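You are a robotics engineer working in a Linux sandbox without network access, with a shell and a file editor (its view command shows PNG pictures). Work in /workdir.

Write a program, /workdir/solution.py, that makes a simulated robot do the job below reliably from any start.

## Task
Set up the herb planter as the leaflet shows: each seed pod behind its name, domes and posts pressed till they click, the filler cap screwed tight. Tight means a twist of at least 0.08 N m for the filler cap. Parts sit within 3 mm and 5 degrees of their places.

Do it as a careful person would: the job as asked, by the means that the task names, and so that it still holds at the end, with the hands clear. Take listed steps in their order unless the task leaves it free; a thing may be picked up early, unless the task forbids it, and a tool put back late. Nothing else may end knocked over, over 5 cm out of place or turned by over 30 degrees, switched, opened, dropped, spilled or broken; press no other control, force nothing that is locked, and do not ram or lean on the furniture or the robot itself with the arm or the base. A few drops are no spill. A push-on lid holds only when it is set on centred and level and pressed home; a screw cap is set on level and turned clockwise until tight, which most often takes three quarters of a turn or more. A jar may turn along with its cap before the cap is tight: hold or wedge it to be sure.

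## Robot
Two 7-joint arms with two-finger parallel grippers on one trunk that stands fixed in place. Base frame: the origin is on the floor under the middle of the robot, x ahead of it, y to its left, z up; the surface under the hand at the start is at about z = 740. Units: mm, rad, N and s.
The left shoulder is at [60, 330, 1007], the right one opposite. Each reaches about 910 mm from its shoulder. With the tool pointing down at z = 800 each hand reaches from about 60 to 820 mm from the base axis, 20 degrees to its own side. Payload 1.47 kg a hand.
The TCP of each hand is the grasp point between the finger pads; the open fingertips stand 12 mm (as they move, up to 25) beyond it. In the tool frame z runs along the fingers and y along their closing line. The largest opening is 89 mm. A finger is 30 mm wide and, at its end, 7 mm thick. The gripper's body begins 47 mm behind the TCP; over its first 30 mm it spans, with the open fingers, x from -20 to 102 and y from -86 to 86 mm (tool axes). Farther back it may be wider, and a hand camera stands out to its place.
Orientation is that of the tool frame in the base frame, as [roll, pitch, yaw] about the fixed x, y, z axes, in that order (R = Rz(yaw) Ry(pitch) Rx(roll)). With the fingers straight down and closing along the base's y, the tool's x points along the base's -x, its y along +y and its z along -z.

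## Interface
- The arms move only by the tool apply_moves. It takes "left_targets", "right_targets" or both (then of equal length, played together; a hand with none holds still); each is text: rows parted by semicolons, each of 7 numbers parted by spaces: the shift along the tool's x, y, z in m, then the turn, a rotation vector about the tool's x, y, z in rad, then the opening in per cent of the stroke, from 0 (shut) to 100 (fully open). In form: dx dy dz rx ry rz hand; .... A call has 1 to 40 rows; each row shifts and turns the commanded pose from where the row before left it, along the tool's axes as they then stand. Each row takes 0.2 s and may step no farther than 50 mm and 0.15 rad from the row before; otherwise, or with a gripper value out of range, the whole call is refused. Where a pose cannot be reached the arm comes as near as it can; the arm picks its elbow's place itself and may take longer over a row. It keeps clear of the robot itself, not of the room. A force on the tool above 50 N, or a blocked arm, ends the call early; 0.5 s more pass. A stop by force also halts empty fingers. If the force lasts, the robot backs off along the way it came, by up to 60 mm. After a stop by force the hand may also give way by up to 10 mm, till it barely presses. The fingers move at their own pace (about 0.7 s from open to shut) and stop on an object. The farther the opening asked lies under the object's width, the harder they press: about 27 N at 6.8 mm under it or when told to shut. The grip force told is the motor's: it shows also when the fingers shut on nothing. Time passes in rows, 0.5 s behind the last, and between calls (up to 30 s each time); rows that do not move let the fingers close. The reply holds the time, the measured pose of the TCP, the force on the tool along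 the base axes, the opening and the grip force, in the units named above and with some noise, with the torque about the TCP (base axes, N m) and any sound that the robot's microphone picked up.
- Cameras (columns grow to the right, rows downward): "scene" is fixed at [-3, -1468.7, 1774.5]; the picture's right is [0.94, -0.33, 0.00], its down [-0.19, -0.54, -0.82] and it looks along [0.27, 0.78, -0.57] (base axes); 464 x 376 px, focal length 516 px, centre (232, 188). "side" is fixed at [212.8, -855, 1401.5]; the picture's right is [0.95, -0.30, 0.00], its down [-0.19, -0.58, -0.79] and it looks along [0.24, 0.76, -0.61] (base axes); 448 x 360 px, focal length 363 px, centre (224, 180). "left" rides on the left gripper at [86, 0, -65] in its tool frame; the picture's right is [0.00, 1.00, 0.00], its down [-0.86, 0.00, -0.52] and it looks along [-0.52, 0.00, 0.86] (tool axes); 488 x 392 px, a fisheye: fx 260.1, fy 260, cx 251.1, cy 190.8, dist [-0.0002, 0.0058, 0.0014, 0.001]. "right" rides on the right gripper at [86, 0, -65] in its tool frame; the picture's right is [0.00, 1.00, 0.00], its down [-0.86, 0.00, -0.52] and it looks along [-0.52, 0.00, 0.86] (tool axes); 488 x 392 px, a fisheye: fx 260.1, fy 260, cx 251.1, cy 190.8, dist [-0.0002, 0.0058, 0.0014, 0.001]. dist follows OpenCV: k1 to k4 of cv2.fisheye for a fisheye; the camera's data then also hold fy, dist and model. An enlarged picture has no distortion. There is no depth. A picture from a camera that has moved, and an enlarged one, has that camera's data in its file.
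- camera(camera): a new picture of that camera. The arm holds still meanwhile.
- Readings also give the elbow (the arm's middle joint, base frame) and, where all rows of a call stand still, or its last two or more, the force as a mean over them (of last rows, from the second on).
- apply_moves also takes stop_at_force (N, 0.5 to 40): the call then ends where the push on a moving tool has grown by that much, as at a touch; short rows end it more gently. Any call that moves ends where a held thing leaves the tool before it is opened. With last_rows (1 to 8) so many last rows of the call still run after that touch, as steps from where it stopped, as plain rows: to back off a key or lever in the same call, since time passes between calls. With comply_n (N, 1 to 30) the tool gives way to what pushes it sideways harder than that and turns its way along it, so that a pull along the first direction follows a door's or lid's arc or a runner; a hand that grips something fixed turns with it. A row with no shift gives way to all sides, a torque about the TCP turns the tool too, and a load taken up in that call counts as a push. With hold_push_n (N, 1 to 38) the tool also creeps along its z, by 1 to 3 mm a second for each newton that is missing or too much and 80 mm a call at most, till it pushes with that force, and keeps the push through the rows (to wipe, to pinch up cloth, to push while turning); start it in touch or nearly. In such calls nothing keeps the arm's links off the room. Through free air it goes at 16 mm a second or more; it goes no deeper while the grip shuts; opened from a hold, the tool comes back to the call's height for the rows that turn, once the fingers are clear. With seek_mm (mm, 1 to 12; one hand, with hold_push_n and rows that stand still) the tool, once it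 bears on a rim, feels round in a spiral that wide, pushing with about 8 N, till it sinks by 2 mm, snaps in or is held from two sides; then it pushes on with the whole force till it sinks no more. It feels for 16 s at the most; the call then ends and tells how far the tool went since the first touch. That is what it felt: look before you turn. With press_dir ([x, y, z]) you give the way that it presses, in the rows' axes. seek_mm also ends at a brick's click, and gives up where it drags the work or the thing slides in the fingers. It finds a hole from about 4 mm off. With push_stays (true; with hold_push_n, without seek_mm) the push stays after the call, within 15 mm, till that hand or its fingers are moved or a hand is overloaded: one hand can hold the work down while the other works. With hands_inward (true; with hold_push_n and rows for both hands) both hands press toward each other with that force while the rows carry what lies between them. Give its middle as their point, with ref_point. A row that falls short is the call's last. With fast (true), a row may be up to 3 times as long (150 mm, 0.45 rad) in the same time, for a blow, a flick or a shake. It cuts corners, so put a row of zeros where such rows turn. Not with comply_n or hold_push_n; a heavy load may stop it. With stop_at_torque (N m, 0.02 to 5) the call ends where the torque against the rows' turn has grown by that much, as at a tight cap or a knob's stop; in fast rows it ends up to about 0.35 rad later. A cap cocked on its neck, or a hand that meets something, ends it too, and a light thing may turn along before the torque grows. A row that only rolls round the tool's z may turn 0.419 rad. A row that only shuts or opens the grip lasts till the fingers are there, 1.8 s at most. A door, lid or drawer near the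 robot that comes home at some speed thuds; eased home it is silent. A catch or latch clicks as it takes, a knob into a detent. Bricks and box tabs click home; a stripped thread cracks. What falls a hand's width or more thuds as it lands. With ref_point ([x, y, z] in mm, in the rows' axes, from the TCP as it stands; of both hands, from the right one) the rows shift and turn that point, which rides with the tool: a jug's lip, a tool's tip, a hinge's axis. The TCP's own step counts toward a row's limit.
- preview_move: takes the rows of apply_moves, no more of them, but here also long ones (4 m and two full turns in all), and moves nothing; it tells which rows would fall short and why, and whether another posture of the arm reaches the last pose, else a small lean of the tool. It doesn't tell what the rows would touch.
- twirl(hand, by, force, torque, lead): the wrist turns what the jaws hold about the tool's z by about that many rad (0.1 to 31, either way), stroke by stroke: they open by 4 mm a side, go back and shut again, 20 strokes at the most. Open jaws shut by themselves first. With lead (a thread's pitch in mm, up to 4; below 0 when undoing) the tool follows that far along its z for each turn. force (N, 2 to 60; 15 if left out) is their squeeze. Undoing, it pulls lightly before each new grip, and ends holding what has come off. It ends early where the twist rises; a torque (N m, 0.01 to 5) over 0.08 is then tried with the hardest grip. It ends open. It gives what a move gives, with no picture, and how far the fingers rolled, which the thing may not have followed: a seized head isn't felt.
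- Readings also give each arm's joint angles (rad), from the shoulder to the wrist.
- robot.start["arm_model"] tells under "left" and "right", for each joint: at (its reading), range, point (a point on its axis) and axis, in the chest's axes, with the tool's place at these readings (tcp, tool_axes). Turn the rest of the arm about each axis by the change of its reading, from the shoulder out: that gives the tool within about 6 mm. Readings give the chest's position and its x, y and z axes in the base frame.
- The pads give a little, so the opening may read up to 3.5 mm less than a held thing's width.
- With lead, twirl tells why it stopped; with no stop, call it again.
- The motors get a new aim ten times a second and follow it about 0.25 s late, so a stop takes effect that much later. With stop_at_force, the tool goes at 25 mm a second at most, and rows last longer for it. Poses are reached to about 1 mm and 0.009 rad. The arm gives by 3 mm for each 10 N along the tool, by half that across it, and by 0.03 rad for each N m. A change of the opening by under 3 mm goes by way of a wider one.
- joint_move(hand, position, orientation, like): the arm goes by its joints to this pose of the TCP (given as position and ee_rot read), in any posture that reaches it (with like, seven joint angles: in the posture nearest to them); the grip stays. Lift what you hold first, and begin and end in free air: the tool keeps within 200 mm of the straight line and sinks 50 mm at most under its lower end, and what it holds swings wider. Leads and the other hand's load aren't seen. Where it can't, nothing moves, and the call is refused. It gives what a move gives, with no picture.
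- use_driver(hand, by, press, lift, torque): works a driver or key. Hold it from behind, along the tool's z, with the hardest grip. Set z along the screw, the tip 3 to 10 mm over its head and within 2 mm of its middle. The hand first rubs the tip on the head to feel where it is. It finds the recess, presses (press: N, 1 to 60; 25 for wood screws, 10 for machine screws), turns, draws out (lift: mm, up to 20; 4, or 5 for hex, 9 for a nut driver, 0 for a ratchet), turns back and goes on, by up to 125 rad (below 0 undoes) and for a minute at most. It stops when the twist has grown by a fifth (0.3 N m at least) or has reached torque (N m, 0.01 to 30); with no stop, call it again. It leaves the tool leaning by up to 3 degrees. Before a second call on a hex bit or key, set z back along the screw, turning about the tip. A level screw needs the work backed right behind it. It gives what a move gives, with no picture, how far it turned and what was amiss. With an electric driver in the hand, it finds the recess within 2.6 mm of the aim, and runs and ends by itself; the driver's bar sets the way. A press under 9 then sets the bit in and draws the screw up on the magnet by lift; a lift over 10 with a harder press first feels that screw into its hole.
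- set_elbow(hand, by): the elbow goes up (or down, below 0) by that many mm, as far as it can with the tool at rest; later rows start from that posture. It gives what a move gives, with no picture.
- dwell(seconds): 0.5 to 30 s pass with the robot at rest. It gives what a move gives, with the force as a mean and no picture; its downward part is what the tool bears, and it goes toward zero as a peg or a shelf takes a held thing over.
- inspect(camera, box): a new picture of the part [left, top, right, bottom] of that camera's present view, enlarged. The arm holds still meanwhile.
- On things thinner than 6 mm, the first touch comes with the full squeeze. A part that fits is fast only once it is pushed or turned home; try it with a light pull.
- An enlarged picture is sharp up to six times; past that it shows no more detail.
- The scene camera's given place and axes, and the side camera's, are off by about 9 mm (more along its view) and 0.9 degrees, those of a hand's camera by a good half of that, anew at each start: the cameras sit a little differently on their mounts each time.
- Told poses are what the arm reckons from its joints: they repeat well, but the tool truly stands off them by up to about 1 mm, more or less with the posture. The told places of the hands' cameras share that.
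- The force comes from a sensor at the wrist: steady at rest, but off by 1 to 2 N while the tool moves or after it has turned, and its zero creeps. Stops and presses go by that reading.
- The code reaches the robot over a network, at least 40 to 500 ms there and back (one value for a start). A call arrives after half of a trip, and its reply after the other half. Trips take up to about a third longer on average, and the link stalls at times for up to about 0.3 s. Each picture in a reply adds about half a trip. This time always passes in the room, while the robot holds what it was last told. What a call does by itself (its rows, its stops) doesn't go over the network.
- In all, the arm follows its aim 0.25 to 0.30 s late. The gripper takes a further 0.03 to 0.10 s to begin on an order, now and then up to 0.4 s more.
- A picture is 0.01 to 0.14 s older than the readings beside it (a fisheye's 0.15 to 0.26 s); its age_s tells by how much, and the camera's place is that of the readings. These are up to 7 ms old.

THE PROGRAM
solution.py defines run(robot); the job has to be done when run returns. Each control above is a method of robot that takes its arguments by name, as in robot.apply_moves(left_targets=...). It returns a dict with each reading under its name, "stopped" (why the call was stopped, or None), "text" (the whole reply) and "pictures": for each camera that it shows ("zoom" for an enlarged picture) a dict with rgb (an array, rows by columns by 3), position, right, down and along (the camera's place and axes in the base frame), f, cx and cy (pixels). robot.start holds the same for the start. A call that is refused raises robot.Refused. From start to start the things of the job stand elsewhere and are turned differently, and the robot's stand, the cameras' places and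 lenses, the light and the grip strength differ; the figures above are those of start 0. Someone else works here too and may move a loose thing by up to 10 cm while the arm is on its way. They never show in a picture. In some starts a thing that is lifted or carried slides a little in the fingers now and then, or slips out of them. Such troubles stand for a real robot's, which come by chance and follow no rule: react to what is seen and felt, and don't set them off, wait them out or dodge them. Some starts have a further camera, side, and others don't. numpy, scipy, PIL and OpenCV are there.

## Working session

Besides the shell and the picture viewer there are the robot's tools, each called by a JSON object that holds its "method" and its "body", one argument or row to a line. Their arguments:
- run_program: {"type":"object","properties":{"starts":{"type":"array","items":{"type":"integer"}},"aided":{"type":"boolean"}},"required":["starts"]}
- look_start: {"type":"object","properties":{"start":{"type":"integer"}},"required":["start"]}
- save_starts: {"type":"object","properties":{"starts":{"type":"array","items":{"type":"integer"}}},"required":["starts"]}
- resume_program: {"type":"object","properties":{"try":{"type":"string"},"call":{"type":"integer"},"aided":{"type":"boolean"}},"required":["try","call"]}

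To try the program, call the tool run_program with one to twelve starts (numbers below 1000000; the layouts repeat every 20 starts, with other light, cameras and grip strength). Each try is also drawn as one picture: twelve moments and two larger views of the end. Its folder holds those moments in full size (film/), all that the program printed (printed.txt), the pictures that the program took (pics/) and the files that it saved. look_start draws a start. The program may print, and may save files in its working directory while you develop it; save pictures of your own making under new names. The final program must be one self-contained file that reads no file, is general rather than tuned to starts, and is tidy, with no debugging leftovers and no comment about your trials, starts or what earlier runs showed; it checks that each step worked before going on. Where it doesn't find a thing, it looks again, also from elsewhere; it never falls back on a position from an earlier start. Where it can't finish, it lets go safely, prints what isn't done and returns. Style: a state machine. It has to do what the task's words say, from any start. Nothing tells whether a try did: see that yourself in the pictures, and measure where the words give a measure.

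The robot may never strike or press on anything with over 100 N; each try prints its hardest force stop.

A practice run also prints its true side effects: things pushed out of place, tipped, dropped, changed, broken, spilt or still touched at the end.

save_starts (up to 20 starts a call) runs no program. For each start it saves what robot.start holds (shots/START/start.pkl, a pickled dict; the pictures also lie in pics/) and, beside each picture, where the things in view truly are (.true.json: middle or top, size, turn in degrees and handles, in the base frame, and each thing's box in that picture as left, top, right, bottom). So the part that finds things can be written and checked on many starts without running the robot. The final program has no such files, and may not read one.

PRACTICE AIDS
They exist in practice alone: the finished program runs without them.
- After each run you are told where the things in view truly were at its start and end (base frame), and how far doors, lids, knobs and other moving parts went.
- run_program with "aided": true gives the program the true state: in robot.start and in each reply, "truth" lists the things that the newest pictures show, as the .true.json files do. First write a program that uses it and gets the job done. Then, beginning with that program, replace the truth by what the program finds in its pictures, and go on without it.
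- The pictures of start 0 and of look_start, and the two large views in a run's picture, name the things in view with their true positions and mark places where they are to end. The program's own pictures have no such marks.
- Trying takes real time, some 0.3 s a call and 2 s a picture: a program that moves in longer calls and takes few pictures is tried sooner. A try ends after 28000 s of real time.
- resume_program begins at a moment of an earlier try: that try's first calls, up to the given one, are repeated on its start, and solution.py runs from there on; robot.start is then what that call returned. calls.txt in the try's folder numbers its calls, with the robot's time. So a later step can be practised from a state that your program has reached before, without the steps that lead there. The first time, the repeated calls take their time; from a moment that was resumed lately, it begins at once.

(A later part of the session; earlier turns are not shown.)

```bash
cd /workdir; cat dev/src/f_job.py
```

```text
# ---------------------------------------------------------------- the state machine

CAP_TORQUE, CAP_LEAD = 0.13, 2.5
NUDGES = list(itertools.product((0, 1.2, -1.2), (0, 1.5, -1.5)))
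PATIENCE = 8        # setbacks that one part may have


class Planter:
    """Each state is a method that returns the next one, or raises Trouble."""

    def __init__(self, robot):
        self.arms = [Arm(robot, side) for side in HANDS]
        self.random = np.random.default_rng(0)
        self.scene = self.planner = self.plan = None
        self.jobs, self.views = [], []
        self.turn = 0.0
        self.nudges = self.setbacks = 0

    def run(self):
        state = self.calibrate
        while state:
            try:
                state = state()
            except (Trouble, ValueError) as trouble:
                print(f"{state.__name__}{f' ({self.plan.job.name})' if self.plan else ''}: {trouble}")
                self.setbacks += 1
                state = self.recover if self.setbacks <= PATIENCE else self.give_up

    # ---- moving and looking

    def other(self, arm):
        return next(other for other in self.arms if other is not arm)

    def obstacles(self, arm):
        other = self.other(arm)
        return surface_points((self.scene.things() if self.scene else []) + (other.things() if other.load else []))

    def go(self, arm, goal, exactly=True):
        """Sends a hand to a pose. The other one gets out of its way, unless it holds a part."""
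        other = self.other(arm)
        if not other.load:
            other.park(self.obstacles(other))
        if arm.twisted and not arm.load:
            arm.park(self.obstacles(arm))
        if not arm.travel(goal, self.obstacles(arm)) and exactly:
            raise Trouble("the arm did not get there")

    def raised(self, arm, goal):
        """The pose, lifted as far as it must be for the hand to be well clear."""
        points = self.obstacles(arm)
        while arm.clearance(arm.within_reach(goal), STROKE, points, arm.load) < 25 and goal[2, 3] < 1180:
            goal = shifted(goal, Z * 15)
        return goal

    def look(self, arm, point, yaw, elevation, distance, detail=None):
        """A picture toward a point, or an enlarged one of a detail; from a different side after each setback."""
        yaw += 0.25 * math.sin(2.4 * self.setbacks)
        arm.opening = STROKE
        goal = arm.aimed(np.asarray(point, float), arm.sign * yaw, math.radians(elevation), distance)
        self.go(arm, self.raised(arm, goal), exactly=False)
        return arm.view(detail)

    def look_aside(self, arm, tank):
        """Pictures of the table on a hand's side of the tank."""
        return [self.look(arm, (x, tank[1, 3] + arm.sign * 330, 770), yaw, 85, 380) for x, yaw in ((640, 3.14), (420, 1.57))]

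    def look_round(self, spot, shape):
        """Enlarged pictures of a spot from all sides."""
        arm = max(self.arms, key=lambda arm: arm.sign * spot[1])
        detail = spot + (1.4 * shape.radius + 12) * BALL
        return [self.look(arm, spot, yaw, 52, 220 + shape.radius, detail) for yaw in (0.4, 1.9, 3.4, 4.8)]

    def look_on(self):
        """Pictures that the free hand takes of the tank while the other holds a part."""
        arm = self.other(self.plan.arm)
        point = place(self.scene.tank.pose, (TROUGH_X, arm.sign * 120, 0.5 * self.plan.job.kind.seat + 40))
        return [self.look(arm, point, yaw, 48, 330) for yaw in (4.4, 5.4)]

    def look_at_ends(self):
        """Enlarged pictures that the free hand takes of both ends of the long part that the other holds over its seat."""
        arm, kind, views = self.other(self.plan.arm), self.plan.job.kind, []
        reach = self.plan.part.shape.high[1] - 10
        near, far = place(self.scene.tank.pose, [(TROUGH_X, side * arm.sign * reach, kind.seat + kind.entry + 8) for side in (1, -1)])
        for yaw, elevation in ((4.9, 40), (5.7, 35)):
            views += [self.look(arm, near + 0.15 * (far - near), yaw, elevation, 300, near + 50 * BALL), arm.view(far + 50 * BALL)]
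        return views

    def hand_for_seat(self, height):
        """The hand's pose that holds the part at a height above its seat."""
        seat = self.planner.seat(self.plan.job, self.turn)
        return seat @ frame((*NUDGES[self.nudges], height)) @ inverse(self.plan.arm.load.pose)

    def height(self):
        """How far the held part is above its seat."""
        return self.plan.arm.pose[2, 3] - self.hand_for_seat(0)[2, 3]

    def due(self):
        """The jobs of the present step, which may be done in any order."""
        return [job for job in self.jobs if job.kind is self.jobs[0].kind]

    def tick_off(self, job, part):
        job.part = part
        self.scene.seated.append(part)
        self.jobs.remove(job)
        self.plan, self.setbacks = None, 0

    # ---- states: taking stock

    def calibrate(self):
        """Finds the tank, and from several sides of it how each hand's camera is mounted."""
        first = self.arms[self.setbacks % 2]
        view = self.look(first, (520, first.sign * 60, 770), 0.3, 63, 430)
        fits = [fit_outline([view], TANK, guess, resting(TANK, guess, 14, 10.0))
                for guess in itertools.islice(candidates([view], TANK, first.table, ()), 3)]
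        fits = [fit for fit in fits if fit.quality > 0.3 and fit.count > 50]
        if not fits:
            raise Trouble("the tank is not in view")
        tank, self.views = max(fits, key=lambda fit: fit.quality).pose, []
        for arm in (first, self.other(first)):
            views = [self.look(arm, place(tank, (0, arm.sign * 60, 50)), yaw, elevation, 330)
                     for yaw, elevation in ((0.35, 55), (1.57, 80), (3.14, 80), (4.71, 70))]
            mount, tank, quality = calibrate(views, arm.mount, tank)
            if quality < 0.8:
                raise Trouble("the pictures of the tank do not agree")
            arm.mount, arm.table = mount, tank[2, 3]
            self.views += views + self.look_aside(arm, tank)
        scene = Scene(tank, self.views)
        self.jobs = list_jobs(scene.read_tags(self.views))
        self.scene, self.planner = scene, Planner(scene, self.arms)
        for name, shape, count in scene.missing():
            scene.search(self.views, name, shape, count)
        return self.hunt

    def scan(self):
        """Takes new pictures of the whole table with both hands, and drops from the list what has gone."""
        scene, self.views, self.plan = self.scene, [], None
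        for arm in sorted(self.arms, key=lambda arm: abs(arm.pose[1, 3])):
            self.views += [self.look(arm, place(scene.tank.pose, (x, arm.sign * 80, 30)), yaw, 80, 380)
                           for x, yaw in ((-80, 1.2), (80, 3.14))] + self.look_aside(arm, scene.tank.pose)
        scene.locate_tank(self.views)
        scene.review(self.views)
        for name, shape, count in scene.missing():
            if shape in (LEAFLET, STAND, POST):
                scene.search(self.views, name, shape, count)
            elif shape in (DECK, BAR):
                scene.search(self.views, name, shape, count, least=0.5)
        return self.hunt

    def hunt(self):
        """Looks closely at the spots where missing parts may have got to."""
        scene = self.scene
        for name, shape, count in scene.missing():
            if shape in (LEAFLET, STAND):
                continue
            released = [job.part.middle for job in self.due() if job.name == name and job.part]
            for spot in itertools.chain(released, itertools.islice(scene.sightings(self.views, shape), count + 3)):
                guesses = [seat for seat in map(self.planner.seat, self.due()) if np.hypot(*(seat[:2, 3] - spot[:2])) < 30]
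                if thing := scene.identify(self.look_round(spot, shape), name, shape, spot, guesses):
                    scene.loose.append(thing)
                    count -= 1
                    if not count:
                        break
        for job in self.due():
            for part in scene.named(job.name):
                if job in self.jobs and job.fastened == job.kind.fastens and self.planner.is_seated(job, part):
                    scene.loose.remove(part)
                    self.tick_off(job, Thing(part.name, part.shape, self.planner.level(job, part)))
        return self.choose

    def choose(self):
        """Picks the part, the hand and the grip that suit best. A part that lies on the planter goes first."""
        if not self.jobs:
            return self.finish
        jobs = {job.name: job for job in reversed(self.due())}
        parts = [(job, part) for job in jobs.values() for part in self.scene.named(job.name)]
        if not parts:
            raise Trouble("not found: " + ", ".join(jobs))
        plans = [plan for job, part in parts for plan in self.planner.takings(self.planner.under(self.due(), part) or job, part)]
        if max((plan.merit for plan in plans), default=-np.inf) < -90 + 15 * self.setbacks:
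            plans += [plan for job, part in parts for plan in self.planner.drags(job, part) if plan.merit > -np.inf]
        if not plans:
            raise Trouble("no hand can take: " + ", ".join(jobs))
        self.plan = max(plans, key=lambda plan: plan.merit + self.setbacks * self.random.normal()
                        + 60 * (plan.part.corners[:, 2].min() > self.scene.table + 15))
        return self.find

    # ---- states: one part

    def find(self):
        """Hovers over the part and measures where it is."""
        plan, goal = self.plan, self.plan.part.pose @ self.plan.grip
        spare, _ = elbow_room(plan.arm, goal, plan.width, surface_points(self.scene.things(plan.part)))
        plan.arm.opening = plan.width + spare
        self.go(plan.arm, withdrawn(goal, HOVER))
        guide = self.scene.holder(plan.part) or plan.part
        fit = self.scene.fit([plan.arm.view(guide.middle + (guide.shape.radius + 6) * BALL)], guide,
                             resting(guide.shape, guide.pose, 6, 0.3))
        if fit.quality < 0.45:
            raise Trouble("it is not where it was")
        self.scene.move(guide, fit.pose)
        return self.pick if plan.drag is None else self.drag

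    def pick(self):
        """Lowers the fingers round the part, shuts them and lifts it."""
        plan, arm, part = self.plan, self.plan.arm, self.plan.part
        goal = part.pose @ plan.grip
        above = withdrawn(goal, np.clip(part.corners[:, 2].max() - lowest_tip(goal, plan.width) + 4, 12, 55))
        arm.ease(above, 8)
        arm.settle(above)
        arm.ease(goal)
        self.close_on(arm, part, plan.width)
        self.scene.loose.remove(part)
        self.nudges = 0
        if plan.job.kind.fastens and self.planner.under([plan.job], part):
            self.turn = heading(part.pose) - heading(self.scene.tank.pose)
            return self.press if plan.job.kind.clicks else self.screw
        if stopped := arm.slide(shifted(arm.aim, Z * HOVER), 17):
            raise Trouble(stopped)
        return self.carry

    @staticmethod
    def close_on(arm, part, width):
        arm.grip(0)
        if not arm.holds(width):
            raise Trouble(f"the fingers shut to {arm.width:.0f} mm")
        arm.load = Thing(part.name, part.shape, inverse(arm.pose) @ part.pose)
        arm.load.pose[1, 3] -= arm.load.middle[1]

    def carry(self):
        """Takes the part to just over its seat, unless it must change hands or places first."""
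        plan, arm = self.plan, self.plan.arm
        if plan.next_grip is not None and not plan.aside:
            return self.offer
        turns, merits = self.planner.seatings(plan.job, plan.part, arm, inverse(arm.load.pose))
        if plan.aside or merits.max() == -np.inf:
            return self.set_aside
        swings = [arm.swing(arm.pose, self.planner.seat(plan.job, turn) @ inverse(arm.load.pose)) for turn in turns]
        self.turn, self.nudges = turns[np.argmax(merits - 0.7 * np.abs(swings))], 0
        self.go(arm, self.hand_for_seat(plan.job.kind.entry + 28))
        return self.align if plan.part.shape.round else self.watch

    def align(self):
        """Measures a small part, and what takes it, with the camera of the hand that holds it."""
        arm, job = self.plan.arm, self.plan.job
        arm.measure_load()
        mouth = place(self.planner.seat(job), Z * job.kind.entry)
        self.scene.follow([arm.view(mouth + 45 * BALL)], self.planner.base(job), [arm.held])
        return self.approach

    def watch(self):
        """A long part hides the tank from the hand that holds it, so the other hand measures both."""
        arm = self.plan.arm
        arm.measure_load()
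        views, tank = self.look_at_ends(), self.scene.tank
        body, part = arm.things()
        guide = Thing("guide", SEATED_POSTS if part.shape is BAR else TANK, tank.pose)
        seen = []
        for thing, other in ((guide, part), (part, guide)):
            across, along, up = thing.pose[:3, :3].T
            freedoms = [Freedom(across, 4, 3.0), Freedom(along, 7, 6.0), Freedom(up, 4, 3.0),
                        Freedom(up, 0.015, 0.01, thing.middle), Freedom(across, 0.04 * (thing is part), 0.02, thing.middle)]
            seen.append(fit_outline(views, thing.shape, thing.pose, freedoms, (body, other), play=0.45))
        if min(fit.quality for fit in seen) < 0.45:
            raise Trouble("the other hand cannot make it out")
        arm.load.pose = inverse(arm.pose) @ tank.pose @ inverse(seen[0].pose) @ seen[1].pose
        return self.approach

    def approach(self):
        kind = self.plan.job.kind
        self.plan.arm.settle(self.hand_for_seat(kind.entry + 3), 10)
        return self.screw if kind is CAP_KIND else self.press if kind.clicks else self.lower

    def lower(self):
        arm = self.plan.arm
        drop = drop_height(self.plan.job.kind, inverse(arm.load.pose))
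        stopped = arm.slide(self.hand_for_seat(drop or -2.5), 3, rest=1, stop_at_force=5)
        if not arm.holds(self.plan.width):
            raise Trouble(stopped)
        return self.nudge if self.height() > drop + 3 else self.release

    def press(self):
        arm = self.plan.arm
        arm.heard = ""
        for depth, force in ((10, 25), (14, 38)):
            stopped = arm.slide(self.hand_for_seat(-depth), 1.5, rest=1, stop_at_force=force)
            if "snap" in arm.heard or "click" in arm.heard:
                self.plan.job.fastened = True
                return self.release
            if not arm.holds(self.plan.width):
                raise Trouble(stopped)
            if self.height() > 4:
                return self.nudge
        raise Trouble("it did not click")

    def screw(self):
        """Sets the cap on the neck, grips it squarely if it has slid, and turns it tight."""
        arm, job = self.plan.arm, self.plan.job
        stopped = arm.slide(self.hand_for_seat(-2), 1.5, rest=1, stop_at_force=4)
        if not arm.holds(job.kind.width):
            raise Trouble(stopped)
        if self.height() > 7.5:
            return self.nudge
        grip = inverse(arm.load.pose)
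        square = grip_pose(job.kind, hand_yaw(grip), 0)
        if np.abs(place(grip, 30 * BALL) - place(square, 30 * BALL)).max() > 1.8:
            cap, arm.load = arm.held, None
            arm.grip(job.kind.width + 10)
            arm.ease(cap.pose @ square, 2)
            self.close_on(arm, cap, job.kind.width)
            arm.slide(self.hand_for_seat(-2), 1.5, rest=1, stop_at_force=4)
        for _ in range(3):
            stopped = arm.call("twirl", hand=arm.side, by=20, force=15, torque=CAP_TORQUE, lead=CAP_LEAD)
            arm.track()
            if stopped and "torque asked" in stopped:
                if self.height() < 3:
                    job.fastened = True
                    return self.release
                break
        arm.call("twirl", hand=arm.side, by=-16, force=25, lead=-CAP_LEAD)
        raise Trouble("it does not get tight")

    def nudge(self):
        """A part that has caught on a rim is tried again a little to one side after the other."""
        if self.nudges + 1 == len(NUDGES):
            raise Trouble("it catches on the way down")
        self.plan.arm.slide(shifted(self.plan.arm.aim, Z * 3))
        self.nudges += 1
        return self.approach

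    def release(self):
        arm, job = self.plan.arm, self.plan.job
        arm.grip(self.plan.width + 10)
        job.part, arm.load = Thing(job.name, arm.load.shape, self.planner.seat(job)), None
        arm.slide(shifted(arm.aim, Z * HOVER), 17, rest=2)
        return self.check

    def check(self):
        """Looks whether the part sits in its place."""
        job, part = self.plan.job, self.plan.job.part
        freedoms = [Freedom(X, 2, 1.0), Freedom(Y, 2, 1.0), Freedom(Z, 8, 5.0)]
        if not part.shape.round:
            freedoms += [Freedom(Z, 0, 0.01, part.middle), Freedom(part.pose[:3, 0], 0.04, 0.03, part.middle)]
        fit = self.scene.fit([self.plan.arm.view(part.middle + (part.shape.radius + 5) * BALL)], part, freedoms)
        seen = Thing(part.name, part.shape, fit.pose)
        if fit.quality < 0.4 or not self.planner.is_seated(job, seen):
            raise Trouble("it is not seen to sit in its place")
        if part.shape is DECK:
            part.pose = self.planner.level(job, seen)
        self.tick_off(job, part)
        return self.choose

    # ---- states: a part that does not stand upright, or is out of the right hand's reach

    def offer(self):
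        """Holds the part out to the other hand."""
        arm = self.plan.arm
        self.go(arm, self.raised(arm, self.planner.offered(arm, self.plan.grip) @ self.plan.grip))
        arm.measure_load()
        return self.take_over

    def take_over(self):
        """The other hand takes the part by its top."""
        plan, giver, taker = self.plan, self.plan.arm, self.other(self.plan.arm)
        width, (body, part) = plan.job.kind.width, giver.things()
        taker.opening = width + SPARE
        self.go(taker, part.pose @ shifted(plan.next_grip, Z * HOVER))
        view = taker.view(part.middle + (part.shape.radius + 5) * BALL)
        fit = fit_outline([view], part.shape, part.pose, [Freedom(axis, 3, 1.5) for axis in (X, Y, Z)], [body])
        if fit.quality < 0.35:
            raise Trouble("the other hand cannot make it out")
        part.pose = fit.pose
        taker.settle(part.pose @ shifted(plan.next_grip, Z * 50))
        taker.ease(part.pose @ plan.next_grip)
        self.close_on(taker, part, width)
        giver.load, part.pose = None, np.eye(4)
        self.plan = Plan(0.0, plan.job, taker, part, plan.next_grip, width)
        giver.grip(plan.width + 10)
        giver.slide(giver.aim @ frame(-Z * HOVER), 17)
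        return self.carry

    def put_down(self):
        arm = self.plan.arm
        goal = self.planner.free_pose(self.plan, self.views) @ inverse(arm.load.pose)
        self.go(arm, shifted(goal, Z * HOVER))
        arm.slide(shifted(goal, -Z), 4, rest=1, stop_at_force=4)
        arm.grip(self.plan.width + 10)
        arm.load = None
        arm.slide(shifted(arm.aim, Z * HOVER), 17)

    def set_aside(self):
        """Puts the part on a free spot, to be taken anew."""
        self.put_down()
        return self.start_over()

    def drag(self):
        """Presses the shut fingers lightly on the part and draws it into the open."""
        plan, arm = self.plan, self.plan.arm
        goal = plan.part.pose @ plan.grip
        arm.grip(0)
        arm.settle(shifted(goal, Z * 8), 10)
        arm.slide(shifted(goal, -Z * 4), 1.5, rest=1, stop_at_force=3)
        pressed = shifted(arm.aim, -Z * 2.5)
        arm.follow([pressed, *arm.line(pressed, shifted(pressed, plan.drag), 4), shifted(pressed, plan.drag + Z * 6)],
                   stop_at_force=22)
        arm.slide(shifted(arm.aim, Z * HOVER), 17)
        self.scene.loose.remove(plan.part)
        return self.start_over()

    def start_over(self):
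        self.setbacks += 1
        return self.scan if self.setbacks <= PATIENCE else self.give_up

    # ---- states: setbacks and the end

    def back_off(self):
        """Takes the hands a little way back from the work; a hand that holds nothing opens first."""
        for arm in self.arms:
            arm.call("dwell", seconds=1.0)
            arm.track()
            if arm.load and not arm.holds(self.plan.width):
                arm.load = None
        for arm in sorted(self.arms, key=lambda arm: bool(arm.load)) if self.plan else ():
            if arm.load:
                arm.slide(arm.within_reach(shifted(arm.aim, Z * 45)), 10, stop_at_force=15)
            elif not arm.parked:
                arm.grip(max(arm.width + 8, self.plan.width + 10))
                arm.slide(arm.within_reach(arm.aim @ frame(-Z * HOVER)), 10, stop_at_force=15)

    def recover(self):
        """Goes on with the part that is still held, or else from a new look at the table."""
        self.back_off()
        if not (self.plan and self.plan.arm.load):
            if self.plan and self.plan.part in self.scene.loose:
                self.scene.loose.remove(self.plan.part)
            self.plan = None
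            return self.scan if self.scene else self.calibrate
        if self.setbacks % 4 == 0:
            self.plan.aside = True
        elif self.plan.next_grip is None and not self.plan.aside:
            self.scene.locate_tank(self.look_on(), self.plan.arm.things())
        return self.carry

    def give_up(self):
        """Lets go of what is held, takes the hands away and tells what is left to do."""
        for step in (self.back_off, lambda: self.plan and self.plan.arm.load and self.put_down(), self.park):
            with suppress(Trouble, ValueError):
                step()
        print("Not done:", ", ".join(job.name for job in self.jobs) or "everything")
        return None

    def park(self):
        for arm in sorted(self.arms, key=lambda arm: bool(arm.load)):
            arm.park(self.obstacles(arm))

    def finish(self):
        self.park()
        print("The planter is set up.")
        return None


def run(robot):
    Planter(robot).run()
```

```bash
cd /workdir; cat dev/src/d_scene.py
```

```text
# ---------------------------------------------------------------- the table

STOCK = [("deck", DECK, 1), ("lamp bar", BAR, 1), ("leaflet", LEAFLET, 1), ("stand", STAND, 1), ("post", POST, 2),
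         *((herb + " pod", PODS[herb], 1) for herb in HERBS), ("net pot", POT, 5), ("filler cap", CAP, 1), ("dome", DOME, 5)]


class Scene:
    """What stands where: the tank, the parts seated in it, and the loose things around it."""

    def __init__(self, tank, views):
        self.tank = Thing("tank", TANK, tank)
        self.table = tank[2, 3]
        self.edges = table_edges(views, self.table)
        self.seated, self.loose = [], []

    def things(self, without=None):
        return [thing for thing in (self.tank, *self.seated, *self.loose) if thing is not without]

    def named(self, name):
        return [thing for thing in self.loose if thing.name == name]

    def missing(self):
        """The things that are neither seated nor known to be on the table: name, shape and how many."""
        names = [thing.name for thing in self.things()]
        return [(name, shape, count - names.count(name)) for name, shape, count in STOCK if names.count(name) < count]

    def blockers(self, thing=None, extra=()):
        """What may hide a thing."""
        return [*(other for other in self.things(thing) if other.shape is not DOME), *extra]

    def witnesses(self, views, thing):
        """The nearest few pictures that show a good part of a thing."""
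        def share(view):
            points = thing.shape.edges(place(inverse(thing.pose), view.eye), 0.02)[0]
            return view.sees(place(thing.pose, points), self.blockers(thing)).mean() if len(points) else 0.0

        return sorted((view for view in views if share(view) > 0.4),
                      key=lambda view: np.linalg.norm(view.eye - thing.position))[:4]

    def holder(self, thing):
        """The stand, if the thing is a post in it."""
        stands = self.named("stand") if thing.shape is POST and tilt(thing.pose) < 0.05 else []
        return next((stand for stand in stands if np.linalg.norm(stand.position - thing.position) < 40), None)

    def move(self, thing, pose):
        """Puts a thing at a pose, along with what is joined to it."""
        assembly = [self.tank, *self.seated]
        joined = assembly if thing in assembly else [thing, *(post for post in self.loose if self.holder(post) is thing)]
        motion = pose @ inverse(thing.pose)
        for other in joined:
            other.pose = motion @ other.pose

    def fit(self, views, thing, freedoms, extra=()):
        return fit_outline(views, thing.shape, thing.pose, freedoms, self.blockers(thing, extra))

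    def follow(self, views, guide, extra=()):
        """Corrects the planter's place by the little that one of its parts is seen to be off."""
        shape = TANK_MOUTHS if guide is self.tank else guide.shape
        fit = fit_outline(views, shape, guide.pose, [Freedom(X, 5, 2.0), Freedom(Y, 5, 2.0)], self.blockers(guide, extra))
        if fit.quality < 0.45:
            raise Trouble(f"the {guide.name} is not where it was")
        self.move(guide, fit.pose)

    def locate_tank(self, views, extra=()):
        """Finds the tank again, wherever it stands."""
        tank, before, fits = self.tank, self.tank.pose, []
        for guess in (before, *itertools.islice(candidates(views, TANK, self.table, extra), 2)):
            self.move(tank, guess)
            fits.append(self.fit(views, tank, resting(TANK, guess, 14, 1.0), extra))
        best = max(fits, key=lambda fit: fit.support)
        found = best.quality > 0.55 and best.count > 100
        moved = np.abs(place(best.pose, TANK.points) - place(before, TANK.points)).max() > 2
        self.move(tank, best.pose if moved and found else before)
        if not found:
            raise Trouble("the tank cannot be made out")

    def overlaps(self, thing):
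        """Whether a standing thing would be inside another one."""
        low = thing.shape.low * 0.6 if thing.shape is not LEAFLET else np.array([0, -150, 0])
        points = place(thing.pose, np.linspace(low * Y, -low * Y, 9))
        for other in self.things(thing):
            local = place(inverse(other.pose), points)[:, :2]
            if ((local > other.shape.low[:2] - 3) & (local < other.shape.high[:2] + 3)).all(1).any():
                return True
        return False

    def search(self, views, name, shape, count, least=0.35):
        """Adds the `count` likeliest things of a shape that stand upright where they are kept."""
        if shape is POST:
            posts = (Thing(name, POST, stand.pose @ frame((0, y, 4))) for stand in self.named("stand") for y in STAND_YS)
            self.loose += [post for post in posts if self.fit(views, post, resting(POST, post.pose, 2)).quality > 0.35
                           and all(np.linalg.norm(post.position - other.position) > 8 for other in self.loose)][:count]
            return
        rated = []
        guesses = (Thing(name, shape, pose) for pose in candidates(views, shape, self.table, self.blockers())
                   if overhang(self.edges, pose[None, :3, 3]) < 15)
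        for thing in itertools.islice((thing for thing in guesses if not self.overlaps(thing)), count + 3):
            witnesses = self.witnesses(views, thing)
            for search in (45, 45) if shape is LEAFLET else (8,) if shape.round else (14,):
                fit = self.fit(witnesses, thing, resting(shape, thing.pose, search))
                thing.pose = fit.pose
            rated.append((fit.quality - 0.2 / max(len(witnesses), 1), thing))
        for rating, thing in sorted(rated, key=lambda entry: -entry[0]):
            if rating > least and count and not self.overlaps(thing):
                self.loose.append(thing)
                count -= 1

    def review(self, views):
        """Forgets the loose things that the pictures no longer show in their places."""
        def gone(thing):
            witnesses = self.witnesses(views, thing)
            freedoms = [Freedom(X, 0, 1.5), Freedom(Y, 0, 1.5)]
            return witnesses and self.fit(witnesses, thing, freedoms).quality < (0.2 if thing.shape is LEAFLET else 0.4)

        self.loose = [thing for thing in self.loose if not gone(thing)]

    def sightings(self, views, shape):
        """Spots with a shape's colour that nothing known accounts for, the likeliest first."""
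        grid = plan_grid(5.0, self.table + np.array([9, 28, 52, 78, 100]))
        seen = presence(views, grid, shape.pieces[0].colour, self.things(), self.edges)
        size = 1.3 if shape.round else 4.0
        score = gaussian_filter(seen, (size, size, 0)) - gaussian_filter(seen, (4 + 2 * size, 4 + 2 * size, 0))
        while score.max() > 0.05:
            spot = peak = grid[np.unravel_index(score.argmax(), score.shape)]
            peaks = np.maximum(score - 0.3 * score.max(), 0) * (np.abs(grid[..., 2] - spot[2]) < 1)
            for _ in range(4):
                weight = peaks * (np.linalg.norm(grid - spot, axis=-1) < shape.radius)
                spot = np.tensordot(weight, grid, 3) / weight.sum()
            yield spot
            for centre in (peak, spot):
                score[np.linalg.norm((grid - centre)[..., :2], axis=-1) < 12 + 0.7 * shape.radius] = 0

    def gaps(self, points, without=None):
        """How far each point is from the table and the things on it; below zero inside them."""
        gaps = points[:, 2] - self.table
        for other in self.things(without):
            local = place(inverse(other.pose), points)
            for piece in other.shape.pieces:
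                gaps = np.minimum(gaps, (local @ piece.planes[:, :3].T + piece.planes[:, 3]).max(1))
        return gaps

    def can_lie(self, thing):
        """Whether a thing rests on something without being sunk into it, as only an upright part may be."""
        gaps = self.gaps(surface_points([thing]))
        return (gaps.min() < 6 and thing.corners[:, 2].min() > self.table - 4
                and (tilt(thing.pose) < 0.5 or np.mean(gaps < -2.5) < 0.12)
                and all(np.linalg.norm(other.middle - thing.middle) > 12 for other in self.things() if other.shape is thing.shape))

    def identify(self, views, name, shape, spot, guesses=()):
        """The thing of a shape that close pictures show at a spot, however it lies; None if they show none."""
        blockers, fits = self.blockers(), []
        standing = [pose for height in ((0, 65) if shape.round else (0, 30, 65, 105)) if shape is not POST
                    for pose in itertools.islice(candidates(views, shape, self.table + height, blockers), 12)
                    if np.hypot(*(pose[:2, 3] - spot[:2])) < max(30, 0.7 * shape.radius)]
        for pose in (*guesses, *standing[:8], *rough_poses(views, shape, spot, self.table, self.things(), self.edges)):
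            for search in (7, 2) if shape.round else (30, 8, 2):
                fit = fit_outline(views, shape, pose, tumbling(shape, pose, search), blockers)
                pose = fit.pose
            if fit.quality > 0.5 and self.can_lie(Thing(name, shape, pose)) and (shape is not DOME or lid_is_up(views, pose)):
                fits.append(fit)
        if not fits:
            return None
        best = max(fits, key=lambda fit: fit.support)
        thing = Thing(name, shape, best.pose)
        if tilt(thing.pose) < 0.15:
            level = frame(thing.middle, Z * heading(thing.pose)) @ frame(-shape.middle)
            fit = fit_outline(views, shape, level, [*resting(shape, level, 3), Freedom(Z, 2)], blockers)
            if fit.quality > best.quality - 0.08:
                thing.pose = fit.pose
                thing.pose[2, 3] = self.table if fit.pose[2, 3] < self.table + 3 else fit.pose[2, 3]
                return thing
        if shape.round:
            thing.pose = thing.pose @ frame(turn=Z * math.atan2(thing.pose[2, 1], thing.pose[2, 0]))
        return thing

    def free_spots(self, views, radius):
        """Points of the table that are bare for some way around."""
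        grid = plan_grid(10.0, [self.table])
        bare = np.uint8(bareness(views, grid, ())[..., 0] > 0.6)
        return grid[10 * cv2.distanceTransform(bare, cv2.DIST_L2, 5) > radius][:, 0]

    def read_tags(self, views):
        """The herbs whose names stand on the tank's front, from left to right."""
        votes = np.zeros((len(SLOT_YS), len(HERBS)))
        for view in views:
            if place(inverse(self.tank.pose), view.eye)[0] < TANK.low[0] - 40:
                for slot, middle in enumerate(SLOT_YS):
                    spots = place(self.tank.pose, [(TANK.low[0], middle + y, TAG_HEIGHT + z)
                                                   for y in range(-20, 21, 2) for z in range(-10, 11, 2)])
                    tones = view.sample(view.tones, view.pixels(spots)[None])[0]
                    votes[slot] += [(likeness(tones, herb) * view.sees(spots)).mean() for herb in HERBS]
        slots, herbs = linear_sum_assignment(-votes)
        if votes[slots, herbs].min() < 0.04:
            raise Trouble("the names on the tank cannot be made out")
        return [HERBS[herb] for herb in herbs]
```

```bash
cd /workdir; cat dev/src/c_arm.py
```

```text
# ---------------------------------------------------------------- arms

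UPPER_ARM, FOREARM, FOREARM_SKEW = 297.7, 351.2, 0.2225
WRIST_BACK, WRIST_ASIDE = 247.0, 76.0
LINK_RADII = (42, 48, 50)
BALL = unit(np.array([corner for corner in itertools.product((-1, 0, 1), repeat=3) if any(corner)]))
STROKE = 88.8
REST_JOINTS = [0.1, -0.5, -0.7, 2.1, -0.3, 1.5, -1.4]
SCATTER = np.diag([0.5, 0.5, 0.5, 0.003, 0.003, 0.003]) ** 2


def hand_pose(position, yaw, lean=0.0):
    """Fingers down. At yaw 0 the camera is on the robot's side; a lean tips the fingers toward the camera."""
    return frame(position, Z * yaw) @ frame(turn=Y * (math.pi + lean))


def hand_yaw(pose):
    """The hand's turn about the vertical, however it leans."""
    return math.atan2(-pose[1, 0] - pose[0, 1], pose[1, 1] - pose[0, 0])


def withdrawn(pose, distance):
    """A hand's pose moved upward, as nearly as it can be without a shift along the closing line."""
    return shifted(pose, distance * unit(Z - pose[:3, 1] * pose[2, 1]))


def blend(first, second, share, swing=0.0):
    """A pose part of the way between two, turning by `swing` about the vertical on the way."""
    rest = turn_between(first, frame(turn=-Z * swing) @ second)
    pose = frame(turn=Z * swing * share) @ first @ frame(turn=rest * share)
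    pose[:3, 3] = first[:3, 3] + share * (second[:3, 3] - first[:3, 3])
    return pose


def box_distance(points, boxes):
    """The least signed distance of any point from any box."""
    if not len(points):
        return np.inf
    boxes = np.asarray(boxes, float)
    beyond = np.abs(points[:, None] - boxes.mean(2)) - np.abs(boxes[..., 1] - boxes[..., 0]) / 2
    return (np.linalg.norm(np.maximum(beyond, 0), axis=2) + np.minimum(beyond.max(2), 0)).min()


def camera_pose(picture):
    axes = np.transpose([picture[name] for name in ("right", "down", "along")])
    return frame(picture["position"], Rotation.from_matrix(axes).as_rotvec())


class Arm:
    """One arm with its hand and camera. `load` is the part that it holds, posed in the tool frame."""

    def __init__(self, robot, side):
        self.robot, self.side = robot, side
        self.sign = 1 if side == "left" else -1
        self.reading = robot.start
        self.shoulder = np.add(robot.start["chest position"], robot.start["arm_model"][side]["point"][0])
        self.home = hand_pose((330, self.sign * 580, 1080), self.sign * 2.2)
        self.opening = STROKE
        self.load = None
        self.heard = ""
        self.lens = robot.start["pictures"][side]
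        self.mount = inverse(self.pose) @ camera_pose(self.lens)
        self.aim, self.doubt = self.pose, SCATTER
        self.table = 740.0
        self.table_colour = None

    @property
    def pose(self):
        turn = Rotation.from_euler("xyz", self.reading[self.side + "_ee_rot"]).as_rotvec()
        return frame(self.reading[self.side + "_position"], turn)

    @property
    def width(self):
        return self.reading[self.side + "_gripper_width"]

    @property
    def joints(self):
        return np.array(self.reading[self.side + "_joint angles"])

    @property
    def twisted(self):
        """Whether the elbow has drifted so far round that the shoulder's joints may run out."""
        return np.abs(self.joints[[0, 2]]).max() > 1.5

    @property
    def parked(self):
        return np.linalg.norm(self.pose[:3, 3] - self.home[:3, 3]) < 20

    @property
    def held(self):
        """The load, posed in the base frame."""
        return Thing(self.load.name, self.load.shape, self.pose @ self.load.pose)

    def posture(self, pose):
        """With the elbow up: the wrist's distance from the shoulder, the hand's roll, and the joints near the hand."""
        axis = pose[:3, 2]
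        knee = pose[:3, 3] - WRIST_BACK * axis
        back = self.shoulder - knee
        for _ in range(3):
            aside = unit(back - axis * (back @ axis))
            wrist = knee + WRIST_ASIDE * aside
            span = np.linalg.norm(self.shoulder - wrist)
            inward = (self.shoulder - wrist) / span
            rise = FOREARM_SKEW + math.acos(np.clip((span ** 2 + FOREARM ** 2 - UPPER_ARM ** 2) / (2 * span * FOREARM), -1, 1))
            back = inward * math.cos(rise) + unit(Z - inward * inward[2]) * math.sin(rise)
        roll = math.atan2(-(aside @ pose[:3, 1]), -(aside @ pose[:3, 0]))
        return span, roll, (pose[:3, 3] - 150 * axis, knee, wrist, wrist + 340 * back)

    def reaches(self, pose):
        span, roll, _ = self.posture(pose)
        return 150 < span < 632 and abs(roll) < 2.7

    def within_reach(self, pose):
        """The pose, drawn toward the shoulder as far as it must be."""
        inward = unit((self.shoulder - pose[:3, 3]) * (1, 1, 0))
        for _ in range(60):
            if self.posture(pose)[0] < 632:
                break
            pose = shifted(pose, 5 * inward)
        return pose

    def things(self):
        """The hand, the forearm and the load as they stand."""
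        joints = place(inverse(self.pose), self.posture(self.pose)[2])
        links = [Piece(np.vstack([first + radius * BALL, second + radius * BALL]), "white")
                 for first, second, radius in zip(joints, joints[1:], LINK_RADII)]
        body = Thing("arm", Shape(gripper_shape(round(self.width)).pieces + links), self.pose)
        return [body, self.held] if self.load else [body]

    def clearance(self, pose, width, points, load=None):
        """How far the hand, the forearm and a load stay from the points."""
        local = place(inverse(pose), points)
        near = local[(np.abs(local[:, :2]) < 150).all(1) & (local[:, 2] < 65)]
        room = box_distance(near, gripper_boxes(width))
        if load is not None:
            local = place(inverse(load.pose), local)
            near = local[((local > load.shape.low - 40) & (local < load.shape.high + 40)).all(1)]
            room = min(room, box_distance(near, [np.transpose([load.shape.low, load.shape.high])]))
        joints = self.posture(pose)[2]
        high = points[points[:, 2] > min(joint[2] for joint in joints) - 100]
        for first, second, radius in zip(joints, joints[1:], LINK_RADII):
            share = np.clip((high - first) @ (second - first) / ((second - first) ** 2).sum(), 0, 1)
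            room = min(room, np.linalg.norm(high - first - share[:, None] * (second - first), axis=1)
                       .min(initial=np.inf) - radius)
        return min(room, 40.0)

    def swing(self, first, second):
        """The turn about the vertical from the present pose to another that keeps the last joint within its range."""
        def bearing(pose):
            return math.atan2(pose[1, 3] - self.shoulder[1], pose[0, 3] - self.shoulder[0])

        expected = self.posture(second)[1] - self.sign * self.joints[6] + bearing(second) - bearing(first)
        return expected + wrap(hand_yaw(second) - hand_yaw(first) - expected)

    def ask(self, control, **arguments):
        try:
            return getattr(self.robot, control)(**arguments)
        except self.robot.Refused as refusal:
            raise Trouble(f"{control} was refused: {refusal}") from None

    def call(self, control, **arguments):
        """Runs a control that moves the arm; returns why it was stopped, if it was."""
        self.reading = reply = self.ask(control, **arguments)
        self.heard += "".join(line for line in reply["text"].splitlines() if line.startswith("heard"))
        return reply["stopped"]

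    def track(self, aim=None):
        """Estimates the commanded pose, which rows count from and the measured one scatters about."""
        if aim is not None:
            miss = np.concatenate([self.pose[:3, 3] - aim[:3, 3], aim[:3, :3] @ turn_between(aim, self.pose)])
        if aim is None or miss @ np.linalg.solve(SCATTER, miss) > 100:
            self.aim, self.doubt = self.pose, SCATTER
            return
        lever = np.eye(6)
        lever[:3, 3:] = np.cross(aim[:3, 3] - self.aim[:3, 3], np.eye(3))
        doubt = lever @ self.doubt @ lever.T + 0.01 * SCATTER
        gain = doubt @ np.linalg.inv(doubt + SCATTER)
        change = gain @ miss
        self.aim = frame(aim[:3, 3] + change[:3], change[3:]) @ frame(-aim[:3, 3]) @ aim
        self.doubt = doubt - gain @ doubt

    def follow(self, poses, rest=0, **options):
        """Moves through poses, then stands still for `rest` rows; returns why it was stopped, if it was."""
        poses = [pose for first, second in zip([self.aim, *poses], poses) for pose in self.line(first, second, 49)]
        poses += [poses[-1] if poses else self.aim] * rest
        grip = 100 * min(self.opening / STROKE, 1.0)
        for batch in (poses[first:first + 40] for first in range(0, len(poses), 40)):
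            rows = [(*place(inverse(first), second[:3, 3]) / 1000, *turn_between(first, second), grip)
                    for first, second in zip([self.aim, *batch], batch)]
            text = "; ".join(" ".join(f"{value:.6f}" for value in row) for row in rows)
            stopped = self.call("apply_moves", **{self.side + "_targets": text}, **options)
            self.track(None if stopped else batch[-1])
            if stopped:
                return stopped
        return None

    @staticmethod
    def line(first, second, stride, swing=0.0):
        turn = abs(swing) + np.linalg.norm(turn_between(first, frame(turn=-Z * swing) @ second))
        count = max(1, math.ceil(np.linalg.norm(second[:3, 3] - first[:3, 3]) / stride), math.ceil(turn / 0.145))
        return [blend(first, second, (k + 1) / count, swing) for k in range(count)]

    def slide(self, goal, stride=25.0, **options):
        """Moves straight to a nearby pose."""
        return self.follow(self.line(self.aim, goal, stride), **options)

    def settle(self, goal, stride=25.0):
        """Moves to a nearby pose and corrects what the arm falls short of it."""
        for _ in range(3):
            if self.slide(goal, stride, rest=1):
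                raise Trouble("the hand met something")
            if np.linalg.norm(self.aim[:3, 3] - goal[:3, 3]) < 0.45:
                break

    def travel(self, goal, points):
        """Moves to a pose by the lowest arch that keeps clear of the points; returns whether it got there."""
        start, goal = self.aim, self.within_reach(goal)
        swing = self.swing(start, goal)
        width = max(self.width, self.opening)
        needed = min(25, *(self.clearance(pose, width, points, self.load) + 10 for pose in (start, goal)))
        for level in np.arange(min(start[2, 3], goal[2, 3]), 1160, 25):
            first, last = (shifted(pose, Z * max(level - pose[2, 3], 0)) for pose in (start, goal))
            across = [self.within_reach(pose) for pose in (first, *self.line(first, last, 20, swing))]
            if all(self.clearance(pose, width, points, self.load) > needed for pose in across):
                break
        across = [self.within_reach(pose) for pose in self.line(first, last, 42, swing)]
        rise = self.line(start, self.within_reach(first), 35) if first[2, 3] > start[2, 3] else []
        fall = self.line(across[-1], goal, 35) if last[2, 3] > goal[2, 3] else []
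        if stopped := self.follow(rise + across + fall, rest=2):
            raise Trouble(stopped)
        return np.linalg.norm(self.pose[:3, 3] - goal[:3, 3]) < 8 and np.linalg.norm(turn_between(self.pose, goal)) < 0.06

    def park(self, points):
        """Moves out to the side, and into a posture from which the elbow swings forward freely."""
        home = self.home
        if not self.parked and not self.travel(home, points):
            self.travel(shifted(self.aim, Z * max(home[2, 3] - self.aim[2, 3], 0)), points)
        if not self.parked or np.abs(self.joints - REST_JOINTS).max() > 0.35:
            with suppress(Trouble):
                self.call("joint_move", hand=self.side, position=home[:3, 3].tolist(), like=REST_JOINTS,
                          orientation=Rotation.from_matrix(home[:3, :3]).as_euler("xyz").tolist())
                self.track()
        if not self.parked:
            raise Trouble("the arm cannot get out of the way")

    def ease(self, goal, stride=4.0):
        """Moves to a nearby pose gently, and stops at a touch."""
        if self.slide(goal, stride, rest=1, stop_at_force=5):
            raise Trouble("the hand met something")

    def grip(self, opening):
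        self.opening = min(opening, STROKE)
        return self.follow([], rest=2)

    def holds(self, width):
        return self.opening == 0 and -4.5 < self.width - width < 1.5

    def view(self, points=None):
        """A picture from the hand's camera; with points, an enlarged one of them."""
        whole = View(self.lens, self.pose, self.mount, self.width)
        pixels = None if points is None else np.clip(whole.pixels(points), 0, whole.size)
        if pixels is None or np.ptp(pixels, axis=0).max() > 300:
            picture = self.ask("camera", camera=self.side)["pictures"][self.side]
        else:
            half = max(0.55 * np.ptp(pixels, axis=0).max() + 8, 42)
            centre = np.clip((pixels.min(0) + pixels.max(0)) / 2, half, whole.size - half)
            box = [int(value) for value in (*centre - half, *centre + half)]
            picture = self.ask("inspect", camera=self.side, box=box)["pictures"]["zoom"]
        view = View(picture, self.pose, self.mount, self.width)
        spots = np.stack(np.meshgrid(np.arange(290, 720, 10.0), np.arange(-550, 450, 10.0), [self.table]), -1)
        spots = spots.reshape(-1, 3)
        spots = spots[view.sees(spots)]
        if len(spots) > 50:
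            colours = view.sample(cv2.GaussianBlur(view.rgb, (0, 0), 1.5), view.pixels(spots)[None])[0] + 1
            if self.table_colour is None:
                green = colours[:, 1] / (colours[:, 0] + colours[:, 2] + 10)
                self.table_colour = np.median(colours[(green > np.median(green)) & (green < np.percentile(green, 90))], 0)
            tones = colours / self.table_colour @ TO_TONE
            bare = is_bare(tones)
            if bare.sum() > 100:
                view.balance(self.table_colour * np.median(tones[bare, 0]))
                return view
        view.balance(self.table_colour)
        return view

    def measure_load(self):
        """Corrects how the load lies in the hand, where it may have slid and turned between the fingers."""
        part = self.held
        view = self.view(part.corners)
        x, y, z = self.pose[:3, :3].T
        pads = place(self.pose, Z * (fingertip(self.width) - 9))
        fits = []
        for play in (1, 4):
            freedoms = [Freedom(x, 3 * play, 1.5 * play), Freedom(y, 0, 0.4), Freedom(z, 3 * play, play),
                        Freedom(y, 0.06 * play, 0.015 * play ** 2, pads)]
            if not part.shape.round:
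                freedoms.append(Freedom(z, 0, 0.02, pads))
            fits.append(fit_outline([view], part.shape, part.pose, freedoms))
        fit = fits[int(fits[1].quality > fits[0].quality + 0.08)]
        if fit.quality < 0.35:
            raise Trouble("it cannot be made out between the fingers")
        self.load.pose = inverse(self.pose) @ fit.pose

    def aimed(self, point, yaw, elevation, distance):
        """The tool pose from which the camera looks down on a point."""
        along = self.mount[:3, 2]
        pose = hand_pose(np.zeros(3), yaw, elevation - math.atan2(along[2], -along[0]))
        return shifted(pose, point - place(pose, self.mount[:3, 3] + distance * along))
```

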